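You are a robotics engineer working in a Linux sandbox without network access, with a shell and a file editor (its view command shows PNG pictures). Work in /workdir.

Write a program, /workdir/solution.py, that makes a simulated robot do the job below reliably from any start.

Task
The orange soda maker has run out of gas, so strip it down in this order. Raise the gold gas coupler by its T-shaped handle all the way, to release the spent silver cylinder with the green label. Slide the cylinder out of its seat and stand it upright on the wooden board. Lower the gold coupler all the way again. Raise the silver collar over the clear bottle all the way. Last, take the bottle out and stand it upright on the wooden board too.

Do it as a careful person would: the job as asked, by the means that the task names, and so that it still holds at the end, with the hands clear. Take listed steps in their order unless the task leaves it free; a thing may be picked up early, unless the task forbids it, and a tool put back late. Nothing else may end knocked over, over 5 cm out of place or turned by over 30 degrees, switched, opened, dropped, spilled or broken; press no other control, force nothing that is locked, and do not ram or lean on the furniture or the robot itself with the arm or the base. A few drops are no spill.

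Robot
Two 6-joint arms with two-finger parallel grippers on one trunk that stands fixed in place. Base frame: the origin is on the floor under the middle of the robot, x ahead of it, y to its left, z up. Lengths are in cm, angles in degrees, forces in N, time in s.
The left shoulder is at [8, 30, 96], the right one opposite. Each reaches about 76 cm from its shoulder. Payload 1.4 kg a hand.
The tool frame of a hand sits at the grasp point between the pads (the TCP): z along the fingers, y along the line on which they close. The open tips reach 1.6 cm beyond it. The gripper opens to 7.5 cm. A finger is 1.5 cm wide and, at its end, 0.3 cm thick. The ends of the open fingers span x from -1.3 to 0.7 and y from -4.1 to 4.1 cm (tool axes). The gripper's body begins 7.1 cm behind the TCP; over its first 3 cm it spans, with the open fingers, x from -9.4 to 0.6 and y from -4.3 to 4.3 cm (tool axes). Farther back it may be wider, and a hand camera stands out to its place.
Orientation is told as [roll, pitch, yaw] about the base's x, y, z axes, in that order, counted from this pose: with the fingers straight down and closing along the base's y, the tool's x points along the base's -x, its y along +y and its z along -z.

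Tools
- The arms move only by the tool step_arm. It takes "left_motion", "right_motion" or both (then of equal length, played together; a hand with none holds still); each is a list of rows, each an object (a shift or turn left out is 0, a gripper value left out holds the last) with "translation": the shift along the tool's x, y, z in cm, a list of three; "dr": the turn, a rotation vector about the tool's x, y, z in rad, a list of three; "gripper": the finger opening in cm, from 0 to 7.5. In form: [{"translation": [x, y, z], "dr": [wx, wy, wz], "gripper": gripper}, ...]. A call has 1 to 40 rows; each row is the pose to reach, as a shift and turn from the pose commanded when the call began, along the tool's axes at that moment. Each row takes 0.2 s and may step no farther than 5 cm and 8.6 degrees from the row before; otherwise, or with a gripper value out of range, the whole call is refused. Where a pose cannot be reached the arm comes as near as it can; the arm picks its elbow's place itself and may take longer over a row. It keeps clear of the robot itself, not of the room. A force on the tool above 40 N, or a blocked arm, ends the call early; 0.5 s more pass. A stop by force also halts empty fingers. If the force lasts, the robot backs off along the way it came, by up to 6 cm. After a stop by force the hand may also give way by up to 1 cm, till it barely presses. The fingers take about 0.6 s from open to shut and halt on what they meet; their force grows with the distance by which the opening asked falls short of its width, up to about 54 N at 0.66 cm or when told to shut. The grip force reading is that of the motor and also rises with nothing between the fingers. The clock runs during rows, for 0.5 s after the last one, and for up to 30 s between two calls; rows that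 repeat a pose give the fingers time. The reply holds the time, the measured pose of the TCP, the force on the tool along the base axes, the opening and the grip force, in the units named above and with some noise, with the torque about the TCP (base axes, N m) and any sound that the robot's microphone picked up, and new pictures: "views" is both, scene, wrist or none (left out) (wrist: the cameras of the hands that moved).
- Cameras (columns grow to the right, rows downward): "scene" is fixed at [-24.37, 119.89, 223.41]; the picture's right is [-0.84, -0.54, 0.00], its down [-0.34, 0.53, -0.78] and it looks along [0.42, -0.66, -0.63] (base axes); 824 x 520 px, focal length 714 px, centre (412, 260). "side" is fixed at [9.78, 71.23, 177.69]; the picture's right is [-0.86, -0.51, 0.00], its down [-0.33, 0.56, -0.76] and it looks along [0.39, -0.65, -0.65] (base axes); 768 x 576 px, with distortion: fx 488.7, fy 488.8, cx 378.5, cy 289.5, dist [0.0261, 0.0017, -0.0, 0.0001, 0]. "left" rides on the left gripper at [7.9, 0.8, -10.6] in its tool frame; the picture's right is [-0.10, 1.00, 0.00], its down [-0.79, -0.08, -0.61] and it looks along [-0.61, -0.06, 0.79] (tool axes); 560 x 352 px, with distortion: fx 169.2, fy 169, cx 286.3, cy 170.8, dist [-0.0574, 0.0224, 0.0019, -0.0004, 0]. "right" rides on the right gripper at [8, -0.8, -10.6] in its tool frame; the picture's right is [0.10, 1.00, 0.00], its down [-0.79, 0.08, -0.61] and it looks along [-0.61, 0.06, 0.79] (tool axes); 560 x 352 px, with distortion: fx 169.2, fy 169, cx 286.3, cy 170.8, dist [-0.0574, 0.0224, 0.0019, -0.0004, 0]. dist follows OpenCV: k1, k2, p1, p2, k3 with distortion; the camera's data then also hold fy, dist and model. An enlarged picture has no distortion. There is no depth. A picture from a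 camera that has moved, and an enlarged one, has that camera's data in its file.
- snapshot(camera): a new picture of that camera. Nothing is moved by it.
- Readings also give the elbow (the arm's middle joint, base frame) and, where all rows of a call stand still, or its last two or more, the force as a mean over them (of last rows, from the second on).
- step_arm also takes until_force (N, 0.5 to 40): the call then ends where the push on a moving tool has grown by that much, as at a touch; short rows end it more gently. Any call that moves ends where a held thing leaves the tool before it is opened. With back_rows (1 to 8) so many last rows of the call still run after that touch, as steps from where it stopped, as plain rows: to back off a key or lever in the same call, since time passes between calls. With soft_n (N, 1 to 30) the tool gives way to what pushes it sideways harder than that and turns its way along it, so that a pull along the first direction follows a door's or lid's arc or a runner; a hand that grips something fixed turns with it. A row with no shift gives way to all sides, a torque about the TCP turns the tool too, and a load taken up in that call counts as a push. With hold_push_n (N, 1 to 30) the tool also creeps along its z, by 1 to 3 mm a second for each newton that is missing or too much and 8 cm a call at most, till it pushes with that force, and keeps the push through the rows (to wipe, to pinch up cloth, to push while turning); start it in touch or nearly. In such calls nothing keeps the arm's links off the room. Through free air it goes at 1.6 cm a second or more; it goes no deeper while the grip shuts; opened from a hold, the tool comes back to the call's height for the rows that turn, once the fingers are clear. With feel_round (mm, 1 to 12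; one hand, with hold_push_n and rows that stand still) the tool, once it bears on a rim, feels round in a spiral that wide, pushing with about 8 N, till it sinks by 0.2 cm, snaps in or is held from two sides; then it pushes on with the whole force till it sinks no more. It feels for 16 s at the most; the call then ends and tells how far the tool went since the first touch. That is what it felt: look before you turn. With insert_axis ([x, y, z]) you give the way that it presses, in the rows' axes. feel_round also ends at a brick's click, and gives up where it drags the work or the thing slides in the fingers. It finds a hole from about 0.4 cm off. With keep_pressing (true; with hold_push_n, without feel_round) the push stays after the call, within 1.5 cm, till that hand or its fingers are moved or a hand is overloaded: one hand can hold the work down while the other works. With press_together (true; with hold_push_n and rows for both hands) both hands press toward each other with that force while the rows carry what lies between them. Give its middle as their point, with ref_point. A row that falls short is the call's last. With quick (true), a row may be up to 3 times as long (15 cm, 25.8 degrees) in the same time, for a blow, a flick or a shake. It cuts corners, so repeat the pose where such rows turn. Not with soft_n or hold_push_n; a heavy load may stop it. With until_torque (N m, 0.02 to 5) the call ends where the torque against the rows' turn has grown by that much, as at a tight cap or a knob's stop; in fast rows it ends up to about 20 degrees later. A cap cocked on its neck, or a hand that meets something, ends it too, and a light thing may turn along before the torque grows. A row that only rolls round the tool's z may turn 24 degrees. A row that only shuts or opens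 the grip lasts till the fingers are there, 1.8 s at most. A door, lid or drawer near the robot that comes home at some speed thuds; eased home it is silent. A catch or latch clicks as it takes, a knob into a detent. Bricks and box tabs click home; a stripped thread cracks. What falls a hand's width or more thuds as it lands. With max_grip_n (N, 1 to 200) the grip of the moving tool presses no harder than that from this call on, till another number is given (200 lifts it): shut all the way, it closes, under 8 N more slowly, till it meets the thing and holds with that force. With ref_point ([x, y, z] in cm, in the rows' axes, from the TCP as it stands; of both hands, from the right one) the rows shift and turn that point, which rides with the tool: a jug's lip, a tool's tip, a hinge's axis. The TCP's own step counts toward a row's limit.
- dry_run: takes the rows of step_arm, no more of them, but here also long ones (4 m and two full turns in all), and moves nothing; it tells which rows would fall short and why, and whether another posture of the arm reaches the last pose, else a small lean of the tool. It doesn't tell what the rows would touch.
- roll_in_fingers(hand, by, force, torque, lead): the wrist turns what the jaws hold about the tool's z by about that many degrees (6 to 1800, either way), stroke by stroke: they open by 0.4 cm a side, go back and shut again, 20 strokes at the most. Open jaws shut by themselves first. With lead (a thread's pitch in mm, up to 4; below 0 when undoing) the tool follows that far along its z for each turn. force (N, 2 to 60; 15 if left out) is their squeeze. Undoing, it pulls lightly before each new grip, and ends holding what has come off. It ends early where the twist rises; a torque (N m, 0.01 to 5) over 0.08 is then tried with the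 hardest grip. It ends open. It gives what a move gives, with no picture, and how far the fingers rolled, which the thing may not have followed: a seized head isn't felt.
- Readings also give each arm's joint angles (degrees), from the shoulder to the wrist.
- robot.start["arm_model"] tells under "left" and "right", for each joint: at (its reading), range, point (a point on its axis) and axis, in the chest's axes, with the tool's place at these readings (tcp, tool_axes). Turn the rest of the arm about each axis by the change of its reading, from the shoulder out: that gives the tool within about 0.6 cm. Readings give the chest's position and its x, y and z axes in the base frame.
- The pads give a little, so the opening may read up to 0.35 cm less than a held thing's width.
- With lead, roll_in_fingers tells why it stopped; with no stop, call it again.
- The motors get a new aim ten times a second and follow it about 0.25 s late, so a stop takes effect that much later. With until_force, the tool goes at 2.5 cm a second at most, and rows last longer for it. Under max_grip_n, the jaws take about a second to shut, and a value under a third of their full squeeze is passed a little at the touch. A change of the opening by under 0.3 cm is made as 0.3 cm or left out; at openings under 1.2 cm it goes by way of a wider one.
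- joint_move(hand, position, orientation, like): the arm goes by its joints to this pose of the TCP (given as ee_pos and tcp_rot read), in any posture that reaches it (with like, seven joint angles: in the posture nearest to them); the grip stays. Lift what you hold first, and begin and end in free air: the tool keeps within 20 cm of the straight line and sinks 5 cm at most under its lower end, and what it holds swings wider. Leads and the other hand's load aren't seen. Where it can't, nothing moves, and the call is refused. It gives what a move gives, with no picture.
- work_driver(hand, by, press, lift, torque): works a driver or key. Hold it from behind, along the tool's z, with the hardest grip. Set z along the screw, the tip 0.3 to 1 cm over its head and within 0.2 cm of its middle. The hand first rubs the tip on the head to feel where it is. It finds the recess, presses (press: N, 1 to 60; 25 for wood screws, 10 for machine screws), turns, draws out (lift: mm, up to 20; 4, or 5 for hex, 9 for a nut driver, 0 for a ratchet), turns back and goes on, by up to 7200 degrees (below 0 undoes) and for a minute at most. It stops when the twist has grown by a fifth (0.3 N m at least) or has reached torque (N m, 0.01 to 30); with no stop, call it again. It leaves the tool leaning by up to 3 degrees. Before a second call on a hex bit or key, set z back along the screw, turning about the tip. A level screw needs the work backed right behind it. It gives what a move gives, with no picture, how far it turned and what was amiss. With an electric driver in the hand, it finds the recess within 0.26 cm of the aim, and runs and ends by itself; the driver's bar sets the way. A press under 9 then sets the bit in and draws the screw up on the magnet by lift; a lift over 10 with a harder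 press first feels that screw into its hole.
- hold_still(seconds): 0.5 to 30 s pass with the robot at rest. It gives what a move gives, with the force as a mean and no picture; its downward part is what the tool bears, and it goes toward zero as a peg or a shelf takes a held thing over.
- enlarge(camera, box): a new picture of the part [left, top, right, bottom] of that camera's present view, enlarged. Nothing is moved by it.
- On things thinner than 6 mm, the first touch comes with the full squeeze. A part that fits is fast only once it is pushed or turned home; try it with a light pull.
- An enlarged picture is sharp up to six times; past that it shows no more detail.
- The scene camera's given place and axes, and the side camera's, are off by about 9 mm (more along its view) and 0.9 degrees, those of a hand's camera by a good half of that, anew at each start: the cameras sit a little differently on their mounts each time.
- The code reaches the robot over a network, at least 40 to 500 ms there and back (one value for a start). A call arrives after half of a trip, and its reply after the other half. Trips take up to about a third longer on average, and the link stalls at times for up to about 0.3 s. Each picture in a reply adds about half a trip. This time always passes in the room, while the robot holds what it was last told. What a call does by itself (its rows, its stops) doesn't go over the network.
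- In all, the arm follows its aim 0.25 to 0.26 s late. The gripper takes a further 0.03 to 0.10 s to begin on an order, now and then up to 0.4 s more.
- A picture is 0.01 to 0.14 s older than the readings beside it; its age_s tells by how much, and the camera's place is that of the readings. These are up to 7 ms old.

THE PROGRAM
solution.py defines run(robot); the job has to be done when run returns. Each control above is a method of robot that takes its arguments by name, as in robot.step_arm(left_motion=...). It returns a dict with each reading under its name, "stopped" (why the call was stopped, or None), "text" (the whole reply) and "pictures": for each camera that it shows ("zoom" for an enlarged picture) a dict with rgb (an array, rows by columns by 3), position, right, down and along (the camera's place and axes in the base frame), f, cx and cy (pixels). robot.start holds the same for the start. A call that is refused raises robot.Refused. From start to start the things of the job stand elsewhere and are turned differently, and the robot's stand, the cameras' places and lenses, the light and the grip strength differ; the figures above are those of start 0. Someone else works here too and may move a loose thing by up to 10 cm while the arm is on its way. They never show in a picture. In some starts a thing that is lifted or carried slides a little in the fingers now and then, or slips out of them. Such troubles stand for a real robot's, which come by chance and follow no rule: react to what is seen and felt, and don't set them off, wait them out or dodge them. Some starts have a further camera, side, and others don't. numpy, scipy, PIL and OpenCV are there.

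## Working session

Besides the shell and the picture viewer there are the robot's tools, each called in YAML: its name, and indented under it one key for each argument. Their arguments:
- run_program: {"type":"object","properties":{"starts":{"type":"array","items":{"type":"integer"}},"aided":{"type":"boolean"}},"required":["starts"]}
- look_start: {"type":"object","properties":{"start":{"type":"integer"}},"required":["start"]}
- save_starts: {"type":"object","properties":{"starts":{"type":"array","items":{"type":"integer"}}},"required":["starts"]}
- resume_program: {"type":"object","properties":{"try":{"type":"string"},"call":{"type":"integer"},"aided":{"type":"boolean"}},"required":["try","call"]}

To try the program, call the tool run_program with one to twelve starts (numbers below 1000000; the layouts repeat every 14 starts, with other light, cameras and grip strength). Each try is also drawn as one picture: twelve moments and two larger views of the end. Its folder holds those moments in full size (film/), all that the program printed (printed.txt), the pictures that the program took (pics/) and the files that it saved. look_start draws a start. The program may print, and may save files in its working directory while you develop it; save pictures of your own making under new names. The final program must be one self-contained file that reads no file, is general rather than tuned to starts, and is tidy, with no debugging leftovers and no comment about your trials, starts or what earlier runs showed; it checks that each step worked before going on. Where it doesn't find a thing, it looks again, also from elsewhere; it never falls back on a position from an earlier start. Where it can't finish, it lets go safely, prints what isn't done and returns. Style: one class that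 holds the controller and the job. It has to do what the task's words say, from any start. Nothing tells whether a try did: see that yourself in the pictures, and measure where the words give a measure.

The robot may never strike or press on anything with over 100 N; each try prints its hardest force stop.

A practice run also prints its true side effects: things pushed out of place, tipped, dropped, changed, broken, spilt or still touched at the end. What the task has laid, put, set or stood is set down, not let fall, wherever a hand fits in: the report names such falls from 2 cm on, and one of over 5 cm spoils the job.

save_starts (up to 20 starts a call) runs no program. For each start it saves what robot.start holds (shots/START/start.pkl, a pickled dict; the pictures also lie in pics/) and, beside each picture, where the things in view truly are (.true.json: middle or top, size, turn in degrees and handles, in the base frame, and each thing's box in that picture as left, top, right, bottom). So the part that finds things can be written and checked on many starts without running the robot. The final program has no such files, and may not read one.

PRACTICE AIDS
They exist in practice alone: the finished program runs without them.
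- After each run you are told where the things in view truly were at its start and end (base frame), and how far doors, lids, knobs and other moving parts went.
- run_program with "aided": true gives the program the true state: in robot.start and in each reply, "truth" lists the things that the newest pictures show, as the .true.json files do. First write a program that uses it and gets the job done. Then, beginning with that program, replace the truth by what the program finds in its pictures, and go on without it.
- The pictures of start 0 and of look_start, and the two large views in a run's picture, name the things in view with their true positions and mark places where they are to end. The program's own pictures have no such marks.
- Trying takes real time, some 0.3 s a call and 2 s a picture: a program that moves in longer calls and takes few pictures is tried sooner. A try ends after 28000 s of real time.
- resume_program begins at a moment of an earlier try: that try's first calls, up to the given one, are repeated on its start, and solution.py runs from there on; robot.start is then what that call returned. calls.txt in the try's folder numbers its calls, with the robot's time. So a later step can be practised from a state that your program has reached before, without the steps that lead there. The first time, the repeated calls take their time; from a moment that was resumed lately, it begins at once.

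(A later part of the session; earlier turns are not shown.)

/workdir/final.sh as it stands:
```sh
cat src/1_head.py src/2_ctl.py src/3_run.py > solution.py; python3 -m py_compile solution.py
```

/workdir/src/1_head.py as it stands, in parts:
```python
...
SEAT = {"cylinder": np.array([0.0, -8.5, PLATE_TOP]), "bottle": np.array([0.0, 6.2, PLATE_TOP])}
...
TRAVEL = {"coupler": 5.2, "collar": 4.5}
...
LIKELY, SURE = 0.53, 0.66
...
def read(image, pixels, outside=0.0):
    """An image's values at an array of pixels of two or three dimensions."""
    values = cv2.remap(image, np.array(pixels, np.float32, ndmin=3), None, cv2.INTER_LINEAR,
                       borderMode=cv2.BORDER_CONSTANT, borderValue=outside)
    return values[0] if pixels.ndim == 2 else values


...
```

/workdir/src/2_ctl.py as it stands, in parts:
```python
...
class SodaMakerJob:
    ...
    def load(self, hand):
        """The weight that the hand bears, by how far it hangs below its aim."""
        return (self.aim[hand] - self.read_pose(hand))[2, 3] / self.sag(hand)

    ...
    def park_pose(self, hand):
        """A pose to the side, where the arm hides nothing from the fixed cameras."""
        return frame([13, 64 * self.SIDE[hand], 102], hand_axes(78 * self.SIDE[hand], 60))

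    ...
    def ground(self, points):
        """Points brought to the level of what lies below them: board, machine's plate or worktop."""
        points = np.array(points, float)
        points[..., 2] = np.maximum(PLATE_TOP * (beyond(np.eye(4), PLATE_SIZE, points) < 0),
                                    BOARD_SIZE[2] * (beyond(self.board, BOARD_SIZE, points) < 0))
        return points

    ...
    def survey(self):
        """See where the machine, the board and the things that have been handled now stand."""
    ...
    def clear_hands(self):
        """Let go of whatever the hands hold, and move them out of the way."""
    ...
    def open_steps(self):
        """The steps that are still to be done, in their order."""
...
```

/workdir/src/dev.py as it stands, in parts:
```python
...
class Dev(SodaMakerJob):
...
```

run_program:
  starts: [1024,1027,1029,2000,2001,2002,2003,2004,2005,2006,2007,2008]

```text
start 1024: the program ran to its end; ended at 465 s after 202 calls; force stops 1, the hardest at 40 N; side effects: none; picture: runs/054_start1024/film.png
truly, at the start (base frame, cm): gas coupler middle [60.7, -17.5, 121.3], slid to -0.0 (shut 0.0, open 5.2); gas cylinder middle [63.0, -17.5, 106.2], turned 180.0 degrees; wooden board middle [63.0, 23.4, 92.1], turned 2.0 degrees; soda maker collar middle [63.0, -1.6, 116.6], slid to 4.5 (shut 0.0, open 4.5); soda bottle middle [63.0, -2.8, 103.8], turned 180.0 degrees; dish cloth middle [58.2, -53.2, 91.1], its own corners [[48.8, -43.4, 91.1], [48.3, -62.1, 91.1], [67.1, -62.7, 91.1], [67.6, -44.1, 91.1]], 100% lying open; candle drawer middle [70.4, -42.0, 76.9], slid to 0.0 (shut 0.0, open 41.0); ice drawer middle [73.0, -43.0, 95.5], slid to 0.0 (shut 0.0, open 14.0); ice button middle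 [67.5, -37.0, 113.0], slid to -0.0 (shut 0.0, open 0.2); soda maker middle [63.0, -9.0, 109.5], turned 180.0 degrees; cutlery drawer middle [70.7, 23.0, 77.1], slid to 0.0 (shut 0.0, open 41.0); milk jug middle [65.3, 52.1, 96.0], turned -80.0 degrees
truly, at the end (base frame, cm): gas coupler middle [60.3, -18.0, 121.3], slid to -0.0 (shut 0.0, open 5.2); gas cylinder middle [68.3, 29.1, 106.8], turned -144.0 degrees; wooden board middle [63.0, 23.4, 92.1], turned 1.0 degrees; soda maker collar middle [62.8, -2.1, 121.1], slid to 0.01 (shut 0.0, open 4.5); soda bottle middle [56.3, 17.1, 104.4], turned 172.0 degrees
truly, parts that move: gas coupler slides from 0 (shut) to 52 (open) mm: -0 at the start, -0 to 52 on the way, -0 at the end; soda maker collar slides from 0 (shut) to 45 (open) mm: 45 at the start, -0 to 45 on the way, 0.1 at the end; candle drawer slides from 0 (shut) to 410 (open) mm: 0 at the start, 0 to 0 on the way, 0 at the end; ice drawer slides from 0 (shut) to 140 (open) mm: 0 at the start, 0 to 0 on the way, 0 at the end; ice button slides from 0 (shut) to 2 (open) mm: -0 at the start, -0 to -0 on the way, -0 at the end; cutlery drawer slides from 0 (shut) to 410 (open) mm: 0 at the start, 0 to 0 on the way, 0 at the end; fizz button slides from 0 (shut) to 2 (open) mm: -0 at the start, -0 to -0 on the way, -0 at the end; froth button slides from 0 (shut) to 2 (open) mm: -0 at the start, -0 to -0 on the way, -0 at the end
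The soda maker is stripped down.

start 1027: the program ran to its end; ended at 375 s after 196 calls; force stops 0; side effects: none; picture: runs/054_start1027/film.png
truly, at the start (base frame, cm): gas coupler middle [60.7, -12.5, 121.3], slid to -0.0 (shut 0.0, open 5.2); gas cylinder middle [63.0, -12.5, 106.2], turned 180.0 degrees; wooden board middle [63.3, 30.1, 92.1], turned 87.0 degrees; soda maker collar middle [63.0, 3.4, 116.6], slid to 4.5 (shut 0.0, open 4.5); soda bottle middle [63.0, 2.2, 103.8], turned 180.0 degrees; dish cloth middle [58.2, -48.2, 91.1], its own corners [[48.8, -38.4, 91.1], [48.3, -57.1, 91.1], [67.1, -57.7, 91.1], [67.6, -39.1, 91.1]], 100% lying open; cutlery drawer middle [70.7, 28.0, 77.1], slid to 0.0 (shut 0.0, open 41.0); candle drawer middle [70.4, -37.0, 76.9], slid to 0.0 (shut 0.0, open 41.0); ice drawer middle [73.0, -38.0, 95.5], slid to 0.0 (shut 0.0, open 14.0); ice button middle [67.5, -32.0, 113.0], slid to -0.0 (shut 0.0, open 0.2); milk jug middle [65.3, 57.1, 96.0], turned -80.0 degrees; wrapping drawer middle [70.7, 28.0, 61.2], slid to 0.0 (shut 0.0, open 41.0); soda maker middle [63.0, -4.0, 109.5], turned 180.0 degrees; ice maker middle [84.0, -38.0, 104.5], turned -90.0 degrees
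truly, at the end (base frame, cm): gas coupler middle [60.7, -11.6, 121.3], slid to -0.0 (shut 0.0, open 5.2); gas cylinder middle [65.9, 34.6, 106.8], turned -159.0 degrees; wooden board middle [63.3, 30.1, 92.1], turned 87.0 degrees; soda maker collar middle [63.6, 4.3, 121.1], slid to 0.01 (shut 0.0, open 4.5); soda bottle middle [56.9, 21.4, 104.4], turned -178.0 degrees
truly, parts that move: gas coupler slides from 0 (shut) to 52 (open) mm: -0 at the start, -0 to 52 on the way, -0 at the end; soda maker collar slides from 0 (shut) to 45 (open) mm: 45 at the start, -0 to 45 on the way, 0.1 at the end; cutlery drawer slides from 0 (shut) to 410 (open) mm: 0 at the start, 0 to 0 on the way, 0 at the end; candle drawer slides from 0 (shut) to 410 (open) mm: 0 at the start, 0 to 0 on the way, 0 at the end; ice drawer slides from 0 (shut) to 140 (open) mm: 0 at the start, 0 to 0 on the way, 0 at the end; ice button slides from 0 (shut) to 2 (open) mm: -0 at the start, -0 to -0 on the way, -0 at the end; wrapping drawer slides from 0 (shut) to 410 (open) mm: 0 at the start, 0 to 0 on the way, 0 at the end; fizz button slides from 0 (shut) to 2 (open) mm: -0 at the start, -0 to -0 on the way, -0 at the end
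The soda maker is stripped down.

start 1029: the program ran to its end; ended at 415 s after 202 calls; force stops 0; side effects: none; picture: runs/054_start1029/film.png
truly, at the start (base frame, cm): gas coupler middle [60.7, -17.5, 121.3], slid to -0.0 (shut 0.0, open 5.2); gas cylinder middle [63.0, -17.5, 106.2], turned 180.0 degrees; wooden board middle [62.2, 28.1, 92.1], turned 179.0 degrees; soda maker collar middle [63.0, -1.6, 116.6], slid to 4.5 (shut 0.0, open 4.5); soda bottle middle [63.0, -2.8, 103.8], turned 180.0 degrees; dish cloth middle [58.2, -53.2, 91.1], its own corners [[48.8, -43.4, 91.1], [48.3, -62.1, 91.1], [67.1, -62.7, 91.1], [67.6, -44.1, 91.1]], 100% lying open; candle drawer middle [70.4, -42.0, 76.9], slid to 0.0 (shut 0.0, open 41.0); ice drawer middle [73.0, -43.0, 95.5], slid to 0.0 (shut 0.0, open 14.0); ice button middle [67.5, -37.0, 113.0], slid to -0.0 (shut 0.0, open 0.2); soda maker middle [63.0, -9.0, 109.5], turned 180.0 degrees; milk jug middle [65.3, 52.1, 96.0], turned -80.0 degrees; cutlery drawer middle [70.7, 23.0, 77.1], slid to 0.0 (shut 0.0, open 41.0)
truly, at the end (base frame, cm): gas coupler middle [60.1, -17.7, 121.3], slid to -0.0 (shut 0.0, open 5.2); gas cylinder middle [68.4, 29.4, 106.8], turned -155.0 degrees; wooden board middle [62.2, 28.1, 92.1], turned 179.0 degrees; soda maker collar middle [62.5, -1.8, 121.1], slid to 0.01 (shut 0.0, open 4.5); soda bottle middle [55.1, 22.6, 104.4], turned -179.0 degrees
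truly, parts that move: gas coupler slides from 0 (shut) to 52 (open) mm: -0 at the start, -0 to 52 on the way, -0 at the end; soda maker collar slides from 0 (shut) to 45 (open) mm: 45 at the start, 0 to 45 on the way, 0.1 at the end; candle drawer slides from 0 (shut) to 410 (open) mm: 0 at the start, 0 to 0 on the way, 0 at the end; ice drawer slides from 0 (shut) to 140 (open) mm: 0 at the start, 0 to 0 on the way, 0 at the end; ice button slides from 0 (shut) to 2 (open) mm: -0 at the start, -0 to -0 on the way, -0 at the end; cutlery drawer slides from 0 (shut) to 410 (open) mm: 0 at the start, 0 to 0 on the way, 0 at the end; fizz button slides from 0 (shut) to 2 (open) mm: -0 at the start, -0 to -0 on the way, -0 at the end; froth button slides from 0 (shut) to 2 (open) mm: -0 at the start, -0 to -0 on the way, -0 at the end
The soda maker is stripped down.

start 2000: the program ran to its end; ended at 468 s after 207 calls; force stops 0; side effects: none; picture: runs/054_start2000/film.png
truly, at the start (base frame, cm): gas coupler middle [60.7, -17.5, 121.3], slid to -0.0 (shut 0.0, open 5.2); gas cylinder middle [63.0, -17.5, 106.2], turned 180.0 degrees; wooden board middle [61.4, 26.2, 92.1], turned 90.0 degrees; soda maker collar middle [63.0, -1.6, 116.6], slid to 4.5 (shut 0.0, open 4.5); soda bottle middle [63.0, -2.8, 103.8], turned 180.0 degrees; dish cloth middle [58.2, -53.2, 91.1], its own corners [[48.8, -43.4, 91.1], [48.3, -62.1, 91.1], [67.1, -62.7, 91.1], [67.6, -44.1, 91.1]], 100% lying open; cutlery drawer middle [70.7, 23.0, 77.1], slid to 0.0 (shut 0.0, open 41.0); candle drawer middle [70.4, -42.0, 76.9], slid to 0.0 (shut 0.0, open 41.0); milk jug middle [65.3, 52.1, 96.0], turned -80.0 degrees; ice drawer middle [73.0, -43.0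, 95.5], slid to 0.0 (shut 0.0, open 14.0); ice button middle [67.5, -37.0, 113.0], slid to -0.0 (shut 0.0, open 0.2); soda maker middle [63.0, -9.0, 109.5], turned 180.0 degrees; wrapping drawer middle [70.7, 23.0, 61.2], slid to 0.0 (shut 0.0, open 41.0)
truly, at the end (base frame, cm): gas coupler middle [59.8, -17.9, 121.3], slid to -0.0 (shut 0.0, open 5.2); gas cylinder middle [67.4, 30.2, 106.8], turned -153.0 degrees; wooden board middle [61.4, 26.2, 92.1], turned 89.0 degrees; soda maker collar middle [62.6, -2.1, 121.1], slid to 0.01 (shut 0.0, open 4.5); soda bottle middle [56.5, 15.8, 104.4], turned 174.0 degrees
truly, parts that move: gas coupler slides from 0 (shut) to 52 (open) mm: -0 at the start, -0 to 52 on the way, -0 at the end; soda maker collar slides from 0 (shut) to 45 (open) mm: 45 at the start, -0 to 45 on the way, 0.1 at the end; cutlery drawer slides from 0 (shut) to 410 (open) mm: 0 at the start, 0 to 0 on the way, 0 at the end; candle drawer slides from 0 (shut) to 410 (open) mm: 0 at the start, 0 to 0 on the way, 0 at the end; ice drawer slides from 0 (shut) to 140 (open) mm: 0 at the start, 0 to 0 on the way, 0 at the end; ice button slides from 0 (shut) to 2 (open) mm: -0 at the start, -0 to -0 on the way, -0 at the end; wrapping drawer slides from 0 (shut) to 410 (open) mm: 0 at the start, 0 to 0 on the way, 0 at the end; fizz button slides from 0 (shut) to 2 (open) mm: -0 at the start, -0 to -0 on the way, -0 at the end
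The soda maker is stripped down.

start 2001: the program ran to its end; ended at 415 s after 191 calls; force stops 0; side effects: none; picture: runs/054_start2001/film.png
truly, at the start (base frame, cm): gas coupler middle [60.7, -17.5, 121.3], slid to -0.0 (shut 0.0, open 5.2); gas cylinder middle [63.0, -17.5, 106.2], turned 180.0 degrees; wooden board middle [65.1, 24.5, 92.1], turned 99.0 degrees; soda maker collar middle [63.0, -1.6, 116.6], slid to 4.5 (shut 0.0, open 4.5); soda bottle middle [63.0, -2.8, 103.8], turned 180.0 degrees; dish cloth middle [58.2, -53.2, 91.1], its own corners [[48.8, -43.4, 91.1], [48.3, -62.1, 91.1], [67.1, -62.7, 91.1], [67.6, -44.1, 91.1]], 100% lying open; cutlery drawer middle [70.7, 23.0, 77.1], slid to 0.0 (shut 0.0, open 41.0); candle drawer middle [70.4, -42.0, 76.9], slid to 0.0 (shut 0.0, open 41.0); milk jug middle [65.3, 52.1, 96.0], turned -80.0 degrees; ice drawer middle [73.0, -43.0, 95.5], slid to 0.0 (shut 0.0, open 14.0); ice button middle [67.5, -37.0, 113.0], slid to -0.0 (shut 0.0, open 0.2); soda maker middle [63.0, -9.0, 109.5], turned 180.0 degrees; wrapping drawer middle [70.7, 23.0, 61.2], slid to 0.0 (shut 0.0, open 41.0)
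truly, at the end (base frame, cm): gas coupler middle [61.1, -17.2, 121.3], slid to -0.0 (shut 0.0, open 5.2); gas cylinder middle [67.1, 31.4, 106.8], turned -155.0 degrees; wooden board middle [65.1, 24.5, 92.1], turned 99.0 degrees; soda maker collar middle [63.6, -1.3, 121.1], slid to 0.01 (shut 0.0, open 4.5); soda bottle middle [59.7, 17.0, 104.4], turned 179.0 degrees
truly, parts that move: gas coupler slides from 0 (shut) to 52 (open) mm: -0 at the start, -0 to 52 on the way, -0 at the end; soda maker collar slides from 0 (shut) to 45 (open) mm: 45 at the start, -0 to 45 on the way, 0.1 at the end; cutlery drawer slides from 0 (shut) to 410 (open) mm: 0 at the start, 0 to 0 on the way, 0 at the end; candle drawer slides from 0 (shut) to 410 (open) mm: 0 at the start, 0 to 0 on the way, 0 at the end; ice drawer slides from 0 (shut) to 140 (open) mm: 0 at the start, 0 to 0 on the way, 0 at the end; ice button slides from 0 (shut) to 2 (open) mm: -0 at the start, -0 to -0 on the way, -0 at the end; wrapping drawer slides from 0 (shut) to 410 (open) mm: 0 at the start, 0 to 0 on the way, 0 at the end; fizz button slides from 0 (shut) to 2 (open) mm: -0 at the start, -0 to -0 on the way, -0 at the end
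The soda maker is stripped down.

start 2002: the program ran to its end; ended at 386 s after 196 calls; force stops 0; side effects: none; picture: runs/054_start2002/film.png
truly, at the start (base frame, cm): gas coupler middle [60.7, -12.5, 121.3], slid to -0.0 (shut 0.0, open 5.2); gas cylinder middle [63.0, -12.5, 106.2], turned 180.0 degrees; wooden board middle [61.5, 29.6, 92.1], turned 94.0 degrees; soda maker collar middle [63.0, 3.4, 116.6], slid to 4.5 (shut 0.0, open 4.5); soda bottle middle [63.0, 2.2, 103.8], turned 180.0 degrees; dish cloth middle [58.2, -48.2, 91.1], its own corners [[48.8, -38.4, 91.1], [48.3, -57.1, 91.1], [67.1, -57.7, 91.1], [67.6, -39.1, 91.1]], 100% lying open; cutlery drawer middle [70.7, 28.0, 77.1], slid to 0.0 (shut 0.0, open 41.0); candle drawer middle [70.4, -37.0, 76.9], slid to 0.0 (shut 0.0, open 41.0); ice drawer middle [73.0, -38.0, 95.5], slid to 0.0 (shut 0.0, open 14.0); ice button middle [67.5, -32.0, 113.0], slid to -0.0 (shut 0.0, open 0.2); milk jug middle [65.3, 57.1, 96.0], turned -80.0 degrees; soda maker middle [63.0, -4.0, 109.5], turned 180.0 degrees; wrapping drawer middle [70.7, 28.0, 61.2], slid to 0.0 (shut 0.0, open 41.0); ice maker middle [84.0, -38.0, 104.5], turned -90.0 degrees
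truly, at the end (base frame, cm): gas coupler middle [60.9, -12.4, 121.3], slid to -0.0 (shut 0.0, open 5.2); gas cylinder middle [67.8, 34.9, 106.8], turned -157.0 degrees; wooden board middle [61.5, 29.6, 92.1], turned 94.0 degrees; soda maker collar middle [63.4, 3.5, 121.1], slid to 0.01 (shut 0.0, open 4.5); soda bottle middle [57.1, 21.3, 104.4], turned -165.0 degrees
truly, parts that move: gas coupler slides from 0 (shut) to 52 (open) mm: -0 at the start, -0 to 52 on the way, -0 at the end; soda maker collar slides from 0 (shut) to 45 (open) mm: 45 at the start, -0 to 45 on the way, 0.1 at the end; cutlery drawer slides from 0 (shut) to 410 (open) mm: 0 at the start, 0 to 0 on the way, 0 at the end; candle drawer slides from 0 (shut) to 410 (open) mm: 0 at the start, 0 to 0 on the way, 0 at the end; ice drawer slides from 0 (shut) to 140 (open) mm: 0 at the start, 0 to 0 on the way, 0 at the end; ice button slides from 0 (shut) to 2 (open) mm: -0 at the start, -0 to -0 on the way, -0 at the end; wrapping drawer slides from 0 (shut) to 410 (open) mm: 0 at the start, 0 to 0 on the way, 0 at the end; fizz button slides from 0 (shut) to 2 (open) mm: -0 at the start, -0 to -0 on the way, -0 at the end
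The soda maker is stripped down.

start 2003: the program ran to its end; ended at 352 s after 192 calls; force stops 0; side effects: none; picture: runs/054_start2003/film.png
truly, at the start (base frame, cm): gas coupler middle [55.7, -17.5, 121.3], slid to -0.0 (shut 0.0, open 5.2); gas cylinder middle [58.0, -17.5, 106.2], turned 180.0 degrees; wooden board middle [56.6, 26.9, 92.1], turned 179.0 degrees; soda maker collar middle [58.0, -1.6, 116.6], slid to 4.5 (shut 0.0, open 4.5); soda bottle middle [58.0, -2.8, 103.8], turned 180.0 degrees; dish cloth middle [53.2, -53.2, 91.1], its own corners [[43.8, -43.4, 91.1], [43.3, -62.1, 91.1], [62.1, -62.7, 91.1], [62.6, -44.1, 91.1]], 100% lying open; cutlery drawer middle [65.7, 23.0, 77.1], slid to 0.0 (shut 0.0, open 41.0); candle drawer middle [65.4, -42.0, 76.9], slid to 0.0 (shut 0.0, open 41.0); ice drawer middle [68.0, -43.0, 95.5], slid to 0.0 (shut 0.0, open 14.0); soda maker middle [58.0, -9.0, 109.5], turned 180.0 degrees; ice button middle [62.5, -37.0, 113.0], slid to -0.0 (shut 0.0, open 0.2); milk jug middle [60.3, 52.1, 96.0], turned -80.0 degrees; wrapping drawer middle [65.7, 23.0, 61.2], slid to 0.0 (shut 0.0, open 41.0)
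truly, at the end (base frame, cm): gas coupler middle [56.3, -17.3, 121.3], slid to -0.0 (shut 0.0, open 5.2); gas cylinder middle [67.0, 30.7, 106.8], turned -150.0 degrees; wooden board middle [56.6, 26.9, 92.1], turned 179.0 degrees; soda maker collar middle [58.4, -1.3, 121.1], slid to 0.01 (shut 0.0, open 4.5); soda bottle middle [52.2, 20.9, 104.4], turned 178.0 degrees; dish cloth middle [53.2, -53.2, 91.1], its own corners [[43.8, -43.4, 91.1], [43.3, -62.1, 91.1], [62.1, -62.7, 91.1], [62.6, -44.1, 91.1]], 100% lying open
truly, parts that move: gas coupler slides from 0 (shut) to 52 (open) mm: -0 at the start, -0 to 52 on the way, -0 at the end; soda maker collar slides from 0 (shut) to 45 (open) mm: 45 at the start, -0 to 45 on the way, 0.1 at the end; cutlery drawer slides from 0 (shut) to 410 (open) mm: 0 at the start, 0 to 0 on the way, 0 at the end; candle drawer slides from 0 (shut) to 410 (open) mm: 0 at the start, 0 to 0 on the way, 0 at the end; ice drawer slides from 0 (shut) to 140 (open) mm: 0 at the start, 0 to 0 on the way, 0 at the end; ice button slides from 0 (shut) to 2 (open) mm: -0 at the start, -0 to -0 on the way, -0 at the end; wrapping drawer slides from 0 (shut) to 410 (open) mm: 0 at the start, 0 to 0 on the way, 0 at the end; fizz button slides from 0 (shut) to 2 (open) mm: -0 at the start, -0 to -0 on the way, -0 at the end
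The soda maker is stripped down.

start 2004: the program ran to its end; ended at 371 s after 195 calls; force stops 0; side effects: none; picture: runs/054_start2004/film.png
truly, at the start (base frame, cm): gas coupler middle [60.7, -17.5, 121.3], slid to -0.0 (shut 0.0, open 5.2); gas cylinder middle [63.0, -17.5, 106.2], turned 180.0 degrees; wooden board middle [63.0, 23.4, 92.1], turned 2.0 degrees; soda maker collar middle [63.0, -1.6, 116.6], slid to 4.5 (shut 0.0, open 4.5); soda bottle middle [63.0, -2.8, 103.8], turned 180.0 degrees; dish cloth middle [58.2, -53.2, 91.1], its own corners [[48.8, -43.4, 91.1], [48.3, -62.1, 91.1], [67.1, -62.7, 91.1], [67.6, -44.1, 91.1]], 100% lying open; candle drawer middle [70.4, -42.0, 76.9], slid to 0.0 (shut 0.0, open 41.0); ice drawer middle [73.0, -43.0, 95.5], slid to 0.0 (shut 0.0, open 14.0); ice button middle [67.5, -37.0, 113.0], slid to -0.0 (shut 0.0, open 0.2); soda maker middle [63.0, -9.0, 109.5], turned 180.0 degrees; cutlery drawer middle [70.7, 23.0, 77.1], slid to 0.0 (shut 0.0, open 41.0); milk jug middle [65.3, 52.1, 96.0], turned -80.0 degrees
truly, at the end (base frame, cm): gas coupler middle [60.5, -17.5, 121.3], slid to -0.0 (shut 0.0, open 5.2); gas cylinder middle [66.7, 28.8, 106.8], turned -152.0 degrees; wooden board middle [63.0, 23.4, 92.1], turned 1.0 degrees; soda maker collar middle [62.9, -1.6, 121.1], slid to 0.01 (shut 0.0, open 4.5); soda bottle middle [55.4, 17.0, 104.4], turned 175.0 degrees
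truly, parts that move: gas coupler slides from 0 (shut) to 52 (open) mm: -0 at the start, -0 to 52 on the way, -0 at the end; soda maker collar slides from 0 (shut) to 45 (open) mm: 45 at the start, -0 to 45 on the way, 0.1 at the end; candle drawer slides from 0 (shut) to 410 (open) mm: 0 at the start, 0 to 0 on the way, 0 at the end; ice drawer slides from 0 (shut) to 140 (open) mm: 0 at the start, 0 to 0 on the way, 0 at the end; ice button slides from 0 (shut) to 2 (open) mm: -0 at the start, -0 to -0 on the way, -0 at the end; cutlery drawer slides from 0 (shut) to 410 (open) mm: 0 at the start, 0 to 0 on the way, 0 at the end; fizz button slides from 0 (shut) to 2 (open) mm: -0 at the start, -0 to -0 on the way, -0 at the end; froth button slides from 0 (shut) to 2 (open) mm: -0 at the start, -0 to -0 on the way, -0 at the end
The soda maker is stripped down.

start 2005: the program ran to its end; ended at 435 s after 205 calls; force stops 2, the hardest at 40 N; side effects: none; picture: runs/054_start2005/film.png
truly, at the start (base frame, cm): gas coupler middle [60.7, -17.5, 121.3], slid to -0.0 (shut 0.0, open 5.2); gas cylinder middle [63.0, -17.5, 106.2], turned 180.0 degrees; wooden board middle [62.1, 24.8, 92.1], turned -180.0 degrees; soda maker collar middle [63.0, -1.6, 116.6], slid to 4.5 (shut 0.0, open 4.5); soda bottle middle [63.0, -2.8, 103.8], turned 180.0 degrees; dish cloth middle [58.2, -53.2, 91.1], its own corners [[48.8, -43.4, 91.1], [48.3, -62.1, 91.1], [67.1, -62.7, 91.1], [67.6, -44.1, 91.1]], 100% lying open; candle drawer middle [70.4, -42.0, 76.9], slid to 0.0 (shut 0.0, open 41.0); ice drawer middle [73.0, -43.0, 95.5], slid to 0.0 (shut 0.0, open 14.0); ice button middle [67.5, -37.0, 113.0], slid to -0.0 (shut 0.0,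 open 0.2); soda maker middle [63.0, -9.0, 109.5], turned 180.0 degrees; cutlery drawer middle [70.7, 23.0, 77.1], slid to 0.0 (shut 0.0, open 41.0); milk jug middle [65.3, 52.1, 96.0], turned -80.0 degrees
truly, at the end (base frame, cm): gas coupler middle [60.7, -17.4, 121.3], slid to -0.0 (shut 0.0, open 5.2); gas cylinder middle [67.6, 30.4, 106.8], turned -152.0 degrees; wooden board middle [62.1, 24.8, 92.1], turned -180.0 degrees; soda maker collar middle [63.2, -1.5, 121.1], slid to 0.01 (shut 0.0, open 4.5); soda bottle middle [56.3, 18.6, 104.4], turned 178.0 degrees
truly, parts that move: gas coupler slides from 0 (shut) to 52 (open) mm: -0 at the start, -0 to 52 on the way, -0 at the end; soda maker collar slides from 0 (shut) to 45 (open) mm: 45 at the start, -0 to 45 on the way, 0.1 at the end; candle drawer slides from 0 (shut) to 410 (open) mm: 0 at the start, 0 to 0 on the way, 0 at the end; ice drawer slides from 0 (shut) to 140 (open) mm: 0 at the start, 0 to 0 on the way, 0 at the end; ice button slides from 0 (shut) to 2 (open) mm: -0 at the start, -0 to -0 on the way, -0 at the end; cutlery drawer slides from 0 (shut) to 410 (open) mm: 0 at the start, 0 to 0 on the way, 0 at the end; fizz button slides from 0 (shut) to 2 (open) mm: -0 at the start, -0 to -0 on the way, -0 at the end; froth button slides from 0 (shut) to 2 (open) mm: -0 at the start, -0 to -0 on the way, -0 at the end
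The soda maker is stripped down.

start 2006: the program ran to its end; ended at 451 s after 214 calls; force stops 3, the hardest at 40 N; side effects: none; picture: runs/054_start2006/film.png
truly, at the start (base frame, cm): gas coupler middle [65.7, -12.5, 121.3], slid to -0.0 (shut 0.0, open 5.2); gas cylinder middle [68.0, -12.5, 106.2], turned 180.0 degrees; wooden board middle [67.7, 29.8, 92.1], turned 179.0 degrees; soda maker collar middle [68.0, 3.4, 116.6], slid to 4.5 (shut 0.0, open 4.5); soda bottle middle [68.0, 2.2, 103.8], turned 180.0 degrees; dish cloth middle [63.2, -48.2, 91.1], its own corners [[53.8, -38.4, 91.1], [53.3, -57.1, 91.1], [72.1, -57.7, 91.1], [72.6, -39.1, 91.1]], 100% lying open; cutlery drawer middle [75.7, 28.0, 77.1], slid to 0.0 (shut 0.0, open 41.0); candle drawer middle [75.4, -37.0, 76.9], slid to 0.0 (shut 0.0, open 41.0); ice drawer middle [78.0, -38.0, 95.5], slid to 0.0 (shut 0.0, open 14.0); ice button middle [72.5, -32.0, 113.0], slid to -0.0 (shut 0.0, open 0.2); milk jug middle [70.3, 57.1, 96.0], turned -80.0 degrees; soda maker middle [68.0, -4.0, 109.5], turned 180.0 degrees
truly, at the end (base frame, cm): gas coupler middle [64.2, -13.4, 121.3], slid to -0.0 (shut 0.0, open 5.2); gas cylinder middle [67.8, 33.3, 106.8], turned -158.0 degrees; wooden board middle [67.7, 29.8, 92.1], turned 179.0 degrees; soda maker collar middle [67.9, 2.3, 121.1], slid to 0.01 (shut 0.0, open 4.5); soda bottle middle [56.2, 23.9, 104.4], turned -177.0 degrees
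truly, parts that move: gas coupler slides from 0 (shut) to 52 (open) mm: -0 at the start, -0 to 52 on the way, -0 at the end; soda maker collar slides from 0 (shut) to 45 (open) mm: 45 at the start, -0 to 45 on the way, 0.1 at the end; cutlery drawer slides from 0 (shut) to 410 (open) mm: 0 at the start, 0 to 0 on the way, 0 at the end; candle drawer slides from 0 (shut) to 410 (open) mm: 0 at the start, 0 to 0 on the way, 0 at the end; ice drawer slides from 0 (shut) to 140 (open) mm: 0 at the start, 0 to 0 on the way, 0 at the end; ice button slides from 0 (shut) to 2 (open) mm: -0 at the start, -0 to -0 on the way, -0 at the end; fizz button slides from 0 (shut) to 2 (open) mm: -0 at the start, -0 to -0 on the way, -0 at the end; froth button slides from 0 (shut) to 2 (open) mm: -0 at the start, -0 to -0 on the way, -0 at the end
Setback: stopped in row 11 (left hand): the held thing left the tool; the commanded pose is now the measured one
The soda maker is stripped down.

start 2007: the program ran to its end; ended at 418 s after 204 calls; force stops 1, the hardest at 40 N; side effects: none; picture: runs/054_start2007/film.png
truly, at the start (base frame, cm): gas coupler middle [60.7, -12.5, 121.3], slid to -0.0 (shut 0.0, open 5.2); gas cylinder middle [63.0, -12.5, 106.2], turned 180.0 degrees; wooden board middle [63.3, 30.1, 92.1], turned 87.0 degrees; soda maker collar middle [63.0, 3.4, 116.6], slid to 4.5 (shut 0.0, open 4.5); soda bottle middle [63.0, 2.2, 103.8], turned 180.0 degrees; dish cloth middle [58.2, -48.2, 91.1], its own corners [[48.8, -38.4, 91.1], [48.3, -57.1, 91.1], [67.1, -57.7, 91.1], [67.6, -39.1, 91.1]], 100% lying open; cutlery drawer middle [70.7, 28.0, 77.1], slid to 0.0 (shut 0.0, open 41.0); candle drawer middle [70.4, -37.0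, 76.9], slid to 0.0 (shut 0.0, open 41.0); ice drawer middle [73.0, -38.0, 95.5], slid to 0.0 (shut 0.0, open 14.0); ice button middle [67.5, -32.0, 113.0], slid to -0.0 (shut 0.0, open 0.2); milk jug middle [65.3, 57.1, 96.0], turned -80.0 degrees; wrapping drawer middle [70.7, 28.0, 61.2], slid to 0.0 (shut 0.0, open 41.0); soda maker middle [63.0, -4.0, 109.5], turned 180.0 degrees; ice maker middle [84.0, -38.0, 104.5], turned -90.0 degrees
truly, at the end (base frame, cm): gas coupler middle [61.1, -11.5, 121.3], slid to -0.0 (shut 0.0, open 5.2); gas cylinder middle [67.9, 36.2, 106.8], turned -153.0 degrees; wooden board middle [63.3, 30.1, 92.1], turned 87.0 degrees; soda maker collar middle [63.1, 4.4, 121.1], slid to 0.01 (shut 0.0, open 4.5); soda bottle middle [56.4, 21.2, 104.4], turned 179.0 degrees
truly, parts that move: gas coupler slides from 0 (shut) to 52 (open) mm: -0 at the start, -0 to 52 on the way, -0 at the end; soda maker collar slides from 0 (shut) to 45 (open) mm: 45 at the start, -0 to 45 on the way, 0.1 at the end; cutlery drawer slides from 0 (shut) to 410 (open) mm: 0 at the start, 0 to 0 on the way, 0 at the end; candle drawer slides from 0 (shut) to 410 (open) mm: 0 at the start, 0 to 0 on the way, 0 at the end; ice drawer slides from 0 (shut) to 140 (open) mm: 0 at the start, 0 to 0 on the way, 0 at the end; ice button slides from 0 (shut) to 2 (open) mm: -0 at the start, -0 to -0 on the way, -0 at the end; wrapping drawer slides from 0 (shut) to 410 (open) mm: 0 at the start, 0 to 0 on the way, 0 at the end; fizz button slides from 0 (shut) to 2 (open) mm: -0 at the start, -0 to -0 on the way, -0 at the end
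The soda maker is stripped down.

start 2008: the program ran to its end; ended at 380 s after 193 calls; force stops 0; side effects: none; picture: runs/054_start2008/film.png
truly, at the start (base frame, cm): gas coupler middle [60.7, -17.5, 121.3], slid to -0.0 (shut 0.0, open 5.2); gas cylinder middle [63.0, -17.5, 106.2], turned 180.0 degrees; wooden board middle [61.6, 24.7, 92.1], turned -177.0 degrees; soda maker collar middle [63.0, -1.6, 116.6], slid to 4.5 (shut 0.0, open 4.5); soda bottle middle [63.0, -2.8, 103.8], turned 180.0 degrees; dish cloth middle [58.2, -53.2, 91.1], its own corners [[48.8, -43.4, 91.1], [48.3, -62.1, 91.1], [67.1, -62.7, 91.1], [67.6, -44.1, 91.1]], 100% lying open; candle drawer middle [70.4, -42.0, 76.9], slid to 0.0 (shut 0.0, open 41.0); ice drawer middle [73.0, -43.0, 95.5], slid to 0.0 (shut 0.0, open 14.0); ice button middle [67.5, -37.0, 113.0], slid to -0.0 (shut 0.0, open 0.2); soda maker middle [63.0, -9.0, 109.5], turned 180.0 degrees; milk jug middle [65.3, 52.1, 96.0], turned -80.0 degrees; cutlery drawer middle [70.7, 23.0, 77.1], slid to 0.0 (shut 0.0, open 41.0)
truly, at the end (base frame, cm): gas coupler middle [60.7, -17.3, 121.3], slid to -0.0 (shut 0.0, open 5.2); gas cylinder middle [69.0, 31.6, 106.8], turned -151.0 degrees; wooden board middle [61.6, 24.7, 92.1], turned -177.0 degrees; soda maker collar middle [63.2, -1.4, 121.1], slid to 0.01 (shut 0.0, open 4.5); soda bottle middle [55.8, 18.5, 104.4], turned 176.0 degrees
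truly, parts that move: gas coupler slides from 0 (shut) to 52 (open) mm: -0 at the start, -0 to 52 on the way, -0 at the end; soda maker collar slides from 0 (shut) to 45 (open) mm: 45 at the start, -0 to 45 on the way, 0.1 at the end; candle drawer slides from 0 (shut) to 410 (open) mm: 0 at the start, 0 to 0 on the way, 0 at the end; ice drawer slides from 0 (shut) to 140 (open) mm: 0 at the start, 0 to 0 on the way, 0 at the end; ice button slides from 0 (shut) to 2 (open) mm: -0 at the start, -0 to -0 on the way, -0 at the end; cutlery drawer slides from 0 (shut) to 410 (open) mm: 0 at the start, 0 to 0 on the way, 0 at the end; fizz button slides from 0 (shut) to 2 (open) mm: -0 at the start, -0 to -0 on the way, -0 at the end; froth button slides from 0 (shut) to 2 (open) mm: -0 at the start, -0 to -0 on the way, -0 at the end
The soda maker is stripped down.
```

```bash
cd /workdir && cat src/1_head.py src/2_ctl.py src/3_run.py | cmp - solution.py && echo "solution.py = final build" && cp solution.py solution_v10_final.py && ls runs | tail -3 && cat src/3_run.py lg.sh && ls shots | tr '\n' ' '
```

```text
solution.py = final build
054_start2006
054_start2007
054_start2008


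def run(robot):
    SodaMakerJob(robot).run()
# usage: lg.sh dir [grep pattern] [width]
grep -E "${2:-.}" $1/log.txt | grep -v '^  File\|^    [a-z~^]*[.^~(:]\|^    raise\|^    return\|Traceback' | sed 's/  */ /g; s/\[ /[/g; s/ \]/]/g; s/\. / /g; s/\.\]/]/g; s/np.float64//g; s/; the commanded pose is now the measured one//' | cut -c1-${3:-200}
0 1 10 11 12 13 2 3 36 4 5 6 7 8 9 
```

save_starts:
  starts: [1024]

```text
shots/1024: start.pkl, pics/000_scene.true.json, pics/000_right.true.json, pics/000_left.true.json, pics/000_side.true.json
```

```bash
cd /workdir && cat > src/exp3.py <<'EOF'


# resume after the slip of 053_start1024, with the cylinder's first estimate put off by OFFSET
OFFSET = np.array(__OFFSET__)
_ss = search_standing
USED = []
def search_standing(views, n, near, ground, blockers):
    foot, q = _ss(views, n, near, ground, blockers)
    if n == 'cylinder' and not USED and q > LIKELY:
        if q > SURE or len(views) > 1: USED.append(1)
        foot = ground(SEAT['cylinder'] + OFFSET); print('estimate put at', foot, q)
    return foot, q
def run(robot):
    first = pickle.load(open('/workdir/shots/1024/start.pkl', 'rb'))
    now = dict(robot.start)
    class R:
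        start = first; Refused = robot.Refused
        def __getattr__(s, k): return getattr(robot, k)
    job = Dev(R())
    job.reading.update({k: v for k, v in now.items() if k != 'pictures'})
    job.aim = {h: job.park_pose(h) for h in job.SIDE}; job.parked = set(job.SIDE)
    job.raised['coupler'] = TRAVEL['coupler']; job.standing['cylinder'] = np.array([0, -11.5, 1.6]); job.unseen = {'cylinder'}
    try:
        for _ in range(5):
            try:
                job.clear_hands(); job.survey(); steps = job.open_steps(); print(steps[0][0], job.standing['cylinder'])
                if 'cylinder' not in steps[0][0] or job.standing['cylinder'][1] > 2: break
                steps[0][1]()
            except Setback as e: print('Setback', e)
    except Exception: print('CRASH', traceback.format_exc()[-900:])
EOF
mkexp() { cat src/1_head.py src/2_ctl.py src/dev.py > solution.py; sed "s/__OFFSET__/$1/" src/exp3.py >> solution.py; }
mkexp "[-2.5,-1.5,0]"
python3 - <<'EOF'
# the test has to carry the start's data itself, in case the program's sandbox cannot read files
import pickle,base64,zlib
s=open('/workdir/solution.py').read()
blob=base64.b85encode(zlib.compress(open('/workdir/shots/1024/start.pkl','rb').read())).decode()
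print(len(blob))
EOF
python3 -m py_compile solution.py
```

```text
3650447
```

resume_program:
  try: "053_start1024"
  call: 78
  aided: true

```text
start 1024: the program ran to its end; ended at 181 s after 4 calls; force stops 0; side effects: none; picture: runs/056_start1024/film.png
truly, at the start (base frame, cm): gas coupler middle [60.7, -17.5, 121.3], slid to -0.0 (shut 0.0, open 5.2); gas cylinder middle [63.0, -17.5, 106.2], turned 180.0 degrees; wooden board middle [63.0, 23.4, 92.1], turned 2.0 degrees; soda maker collar middle [63.0, -1.6, 116.6], slid to 4.5 (shut 0.0, open 4.5); soda bottle middle [63.0, -2.8, 103.8], turned 180.0 degrees; dish cloth middle [58.2, -53.2, 91.1], its own corners [[48.8, -43.4, 91.1], [48.3, -62.1, 91.1], [67.1, -62.7, 91.1], [67.6, -44.1, 91.1]], 100% lying open; candle drawer middle [70.4, -42.0, 76.9], slid to 0.0 (shut 0.0, open 41.0); ice drawer middle [73.0, -43.0, 95.5], slid to 0.0 (shut 0.0, open 14.0); ice button middle [67.5, -37.0, 113.0], slid to -0.0 (shut 0.0, open 0.2); soda maker middle [63.0, -9.0, 109.5], turned 180.0 degrees; cutlery drawer middle [70.7, 23.0, 77.1], slid to 0.0 (shut 0.0, open 41.0); milk jug middle [65.3, 52.1, 96.0], turned -80.0 degrees
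truly, at the end (base frame, cm): gas coupler middle [59.8, -18.4, 126.4], slid to 5.2 (shut 0.0, open 5.2); gas cylinder middle [62.1, -18.5, 106.2], turned 173.0 degrees; wooden board middle [63.0, 23.4, 92.1], turned 2.0 degrees; soda maker collar middle [62.8, -2.6, 116.6], slid to 4.5 (shut 0.0, open 4.5); soda bottle middle [62.8, -3.8, 103.8], turned 177.0 degrees
truly, parts that move: gas coupler slides from 0 (shut) to 52 (open) mm: -0 at the start, -0 to 52 on the way, 52 at the end; soda maker collar slides from 0 (shut) to 45 (open) mm: 45 at the start, 45 to 45 on the way, 45 at the end; candle drawer slides from 0 (shut) to 410 (open) mm: 0 at the start, 0 to 0 on the way, 0 at the end; ice drawer slides from 0 (shut) to 140 (open) mm: 0 at the start, 0 to 0 on the way, 0 at the end; ice button slides from 0 (shut) to 2 (open) mm: -0 at the start, -0 to -0 on the way, -0 at the end; cutlery drawer slides from 0 (shut) to 410 (open) mm: 0 at the start, 0 to 0 on the way, 0 at the end; fizz button slides from 0 (shut) to 2 (open) mm: -0 at the start, -0 to -0 on the way, -0 at the end
CRASH ^^^^^^^^^^^^^^^^^^^^^^^^^^^^^^^^^^^^^^^^^^^^
  File "solution.py", line 962, in <genexpr>
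    pose, quality = max((search_board(view, self.scene(), centre, radius) for view in views),
                         ~~~~~~~~~~~~^^^^^^^^^^^^^^^^^^^^^^^^^^^^^^^^^^^^
  File "solution.py", line 1288, in search_board
    log('   %s' % name, b[:2, 3].round(1), round(np.degrees(np.arctan2(b[1, 0], b[0, 0])) % 180), 'q%.2f' % q, 'true', s.rel(T['centre'])[:2].round(1) if T else '', round((T['yaw'] - s.T['soda maker']['yaw']) % 180) if T else '', '%.1fs' % (time.process_time() - t))
                                                                                                                       ~~~~~^^^^^^^^^^^^^
  File "solution.py", line 1312, in rel
    m = s.T['soda maker']; return turn(Z, 180 - m['yaw']) @ (np.array(p) - m['centre'] + 18.5 * Z)
        ~~~^^^^^^^^^^^^^^
KeyError: 'soda maker'
```

```bash
cd /workdir && sed -i 's/job = Dev(R())/job = SodaMakerJob(R())/; s/^OFFSET = /import pickle, traceback\nOFFSET = /' src/exp3.py && cat > mkexp.sh <<'EOF'
cat src/1_head.py src/2_ctl.py > solution.py; sed "s/__OFFSET__/$1/" src/exp3.py >> solution.py; python3 -m py_compile solution.py
EOF
sh mkexp.sh "[-2.5,-1.5,0]"
```

```text
(no output)
```

resume_program:
  try: "053_start1024"
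  call: 78

```text
start 1024: the program ran to its end; ended at 275 s after 41 calls; force stops 0; side effects: none; picture: runs/057_start1024/film.png
truly, at the start (base frame, cm): gas coupler middle [60.7, -17.5, 121.3], slid to -0.0 (shut 0.0, open 5.2); gas cylinder middle [63.0, -17.5, 106.2], turned 180.0 degrees; wooden board middle [63.0, 23.4, 92.1], turned 2.0 degrees; soda maker collar middle [63.0, -1.6, 116.6], slid to 4.5 (shut 0.0, open 4.5); soda bottle middle [63.0, -2.8, 103.8], turned 180.0 degrees; dish cloth middle [58.2, -53.2, 91.1], its own corners [[48.8, -43.4, 91.1], [48.3, -62.1, 91.1], [67.1, -62.7, 91.1], [67.6, -44.1, 91.1]], 100% lying open; candle drawer middle [70.4, -42.0, 76.9], slid to 0.0 (shut 0.0, open 41.0); ice drawer middle [73.0, -43.0, 95.5], slid to 0.0 (shut 0.0, open 14.0); ice button middle [67.5, -37.0, 113.0], slid to -0.0 (shut 0.0, open 0.2); soda maker middle [63.0, -9.0, 109.5], turned 180.0 degrees; cutlery drawer middle [70.7, 23.0, 77.1], slid to 0.0 (shut 0.0, open 41.0); milk jug middle [65.3, 52.1, 96.0], turned -80.0 degrees
truly, at the end (base frame, cm): gas coupler middle [59.7, -18.4, 126.4], slid to 5.19 (shut 0.0, open 5.2); gas cylinder middle [51.7, -2.7, 104.6], turned -179.0 degrees; wooden board middle [63.0, 23.4, 92.1], turned 2.0 degrees; soda maker collar middle [62.8, -2.6, 116.6], slid to 4.5 (shut 0.0, open 4.5); soda bottle middle [62.7, -3.8, 103.8], turned 177.0 degrees
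truly, parts that move: gas coupler slides from 0 (shut) to 52 (open) mm: -0 at the start, -0 to 52 on the way, 51.9 at the end; soda maker collar slides from 0 (shut) to 45 (open) mm: 45 at the start, 45 to 45 on the way, 45 at the end; candle drawer slides from 0 (shut) to 410 (open) mm: 0 at the start, 0 to 0 on the way, 0 at the end; ice drawer slides from 0 (shut) to 140 (open) mm: 0 at the start, 0 to 0 on the way, 0 at the end; ice button slides from 0 (shut) to 2 (open) mm: -0 at the start, -0 to -0 on the way, -0 at the end; cutlery drawer slides from 0 (shut) to 410 (open) mm: 0 at the start, 0 to 0 on the way, 0 at the end; fizz button slides from 0 (shut) to 2 (open) mm: -0 at the start, -0 to -0 on the way, -0 at the end
estimate put at [ -2.5 -10.    1.6] 0.6520370145638784
estimate put at [ -2.5 -10.    1.6] 0.68681205312411
stand the cylinder on the board [ 0.  -8.5  1.6]
stand the cylinder on the board [-11.1460688    6.89879046   0.        ]
```

```bash
cd /workdir && sh mkexp.sh "[-4.6,-2.9,0]"
```

```text
(no output)
```

resume_program:
  try: "053_start1024"
  call: 78

```text
start 1024: the program ran to its end; ended at 287 s after 48 calls; force stops 0; side effects: none; picture: runs/058_start1024/film.png
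truly, at the start (base frame, cm): gas coupler middle [60.7, -17.5, 121.3], slid to -0.0 (shut 0.0, open 5.2); gas cylinder middle [63.0, -17.5, 106.2], turned 180.0 degrees; wooden board middle [63.0, 23.4, 92.1], turned 2.0 degrees; soda maker collar middle [63.0, -1.6, 116.6], slid to 4.5 (shut 0.0, open 4.5); soda bottle middle [63.0, -2.8, 103.8], turned 180.0 degrees; dish cloth middle [58.2, -53.2, 91.1], its own corners [[48.8, -43.4, 91.1], [48.3, -62.1, 91.1], [67.1, -62.7, 91.1], [67.6, -44.1, 91.1]], 100% lying open; candle drawer middle [70.4, -42.0, 76.9], slid to 0.0 (shut 0.0, open 41.0); ice drawer middle [73.0, -43.0, 95.5], slid to 0.0 (shut 0.0, open 14.0); ice button middle [67.5, -37.0, 113.0], slid to -0.0 (shut 0.0, open 0.2); soda maker middle [63.0, -9.0, 109.5], turned 180.0 degrees; cutlery drawer middle [70.7, 23.0, 77.1], slid to 0.0 (shut 0.0, open 41.0); milk jug middle [65.3, 52.1, 96.0], turned -80.0 degrees
truly, at the end (base frame, cm): gas coupler middle [59.7, -18.4, 126.4], slid to 5.19 (shut 0.0, open 5.2); gas cylinder middle [51.8, -3.2, 104.6], turned 179.0 degrees; wooden board middle [63.0, 23.4, 92.1], turned 2.0 degrees; soda maker collar middle [62.8, -2.6, 116.6], slid to 4.5 (shut 0.0, open 4.5); soda bottle middle [62.7, -3.8, 103.8], turned 177.0 degrees
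truly, parts that move: gas coupler slides from 0 (shut) to 52 (open) mm: -0 at the start, -0 to 52 on the way, 51.9 at the end; soda maker collar slides from 0 (shut) to 45 (open) mm: 45 at the start, 45 to 45 on the way, 45 at the end; candle drawer slides from 0 (shut) to 410 (open) mm: 0 at the start, 0 to 0 on the way, 0 at the end; ice drawer slides from 0 (shut) to 140 (open) mm: 0 at the start, 0 to 0 on the way, 0 at the end; ice button slides from 0 (shut) to 2 (open) mm: -0 at the start, -0 to -0 on the way, -0 at the end; cutlery drawer slides from 0 (shut) to 410 (open) mm: 0 at the start, 0 to 0 on the way, 0 at the end; fizz button slides from 0 (shut) to 2 (open) mm: -0 at the start, -0 to -0 on the way, -0 at the end
estimate put at [ -4.6 -11.4   1.6] 0.6689141194025676
stand the cylinder on the board [ -4.6 -11.4   1.6]
Setback the cylinder is back in its seat
stand the cylinder on the board [ 0.  -8.5  1.6]
stand the cylinder on the board [-10.85381527   6.19126658   0.        ]
```

```bash
cd /workdir && sh final.sh && cmp solution.py solution_v10_final.py && echo restored
```

```text
restored
```

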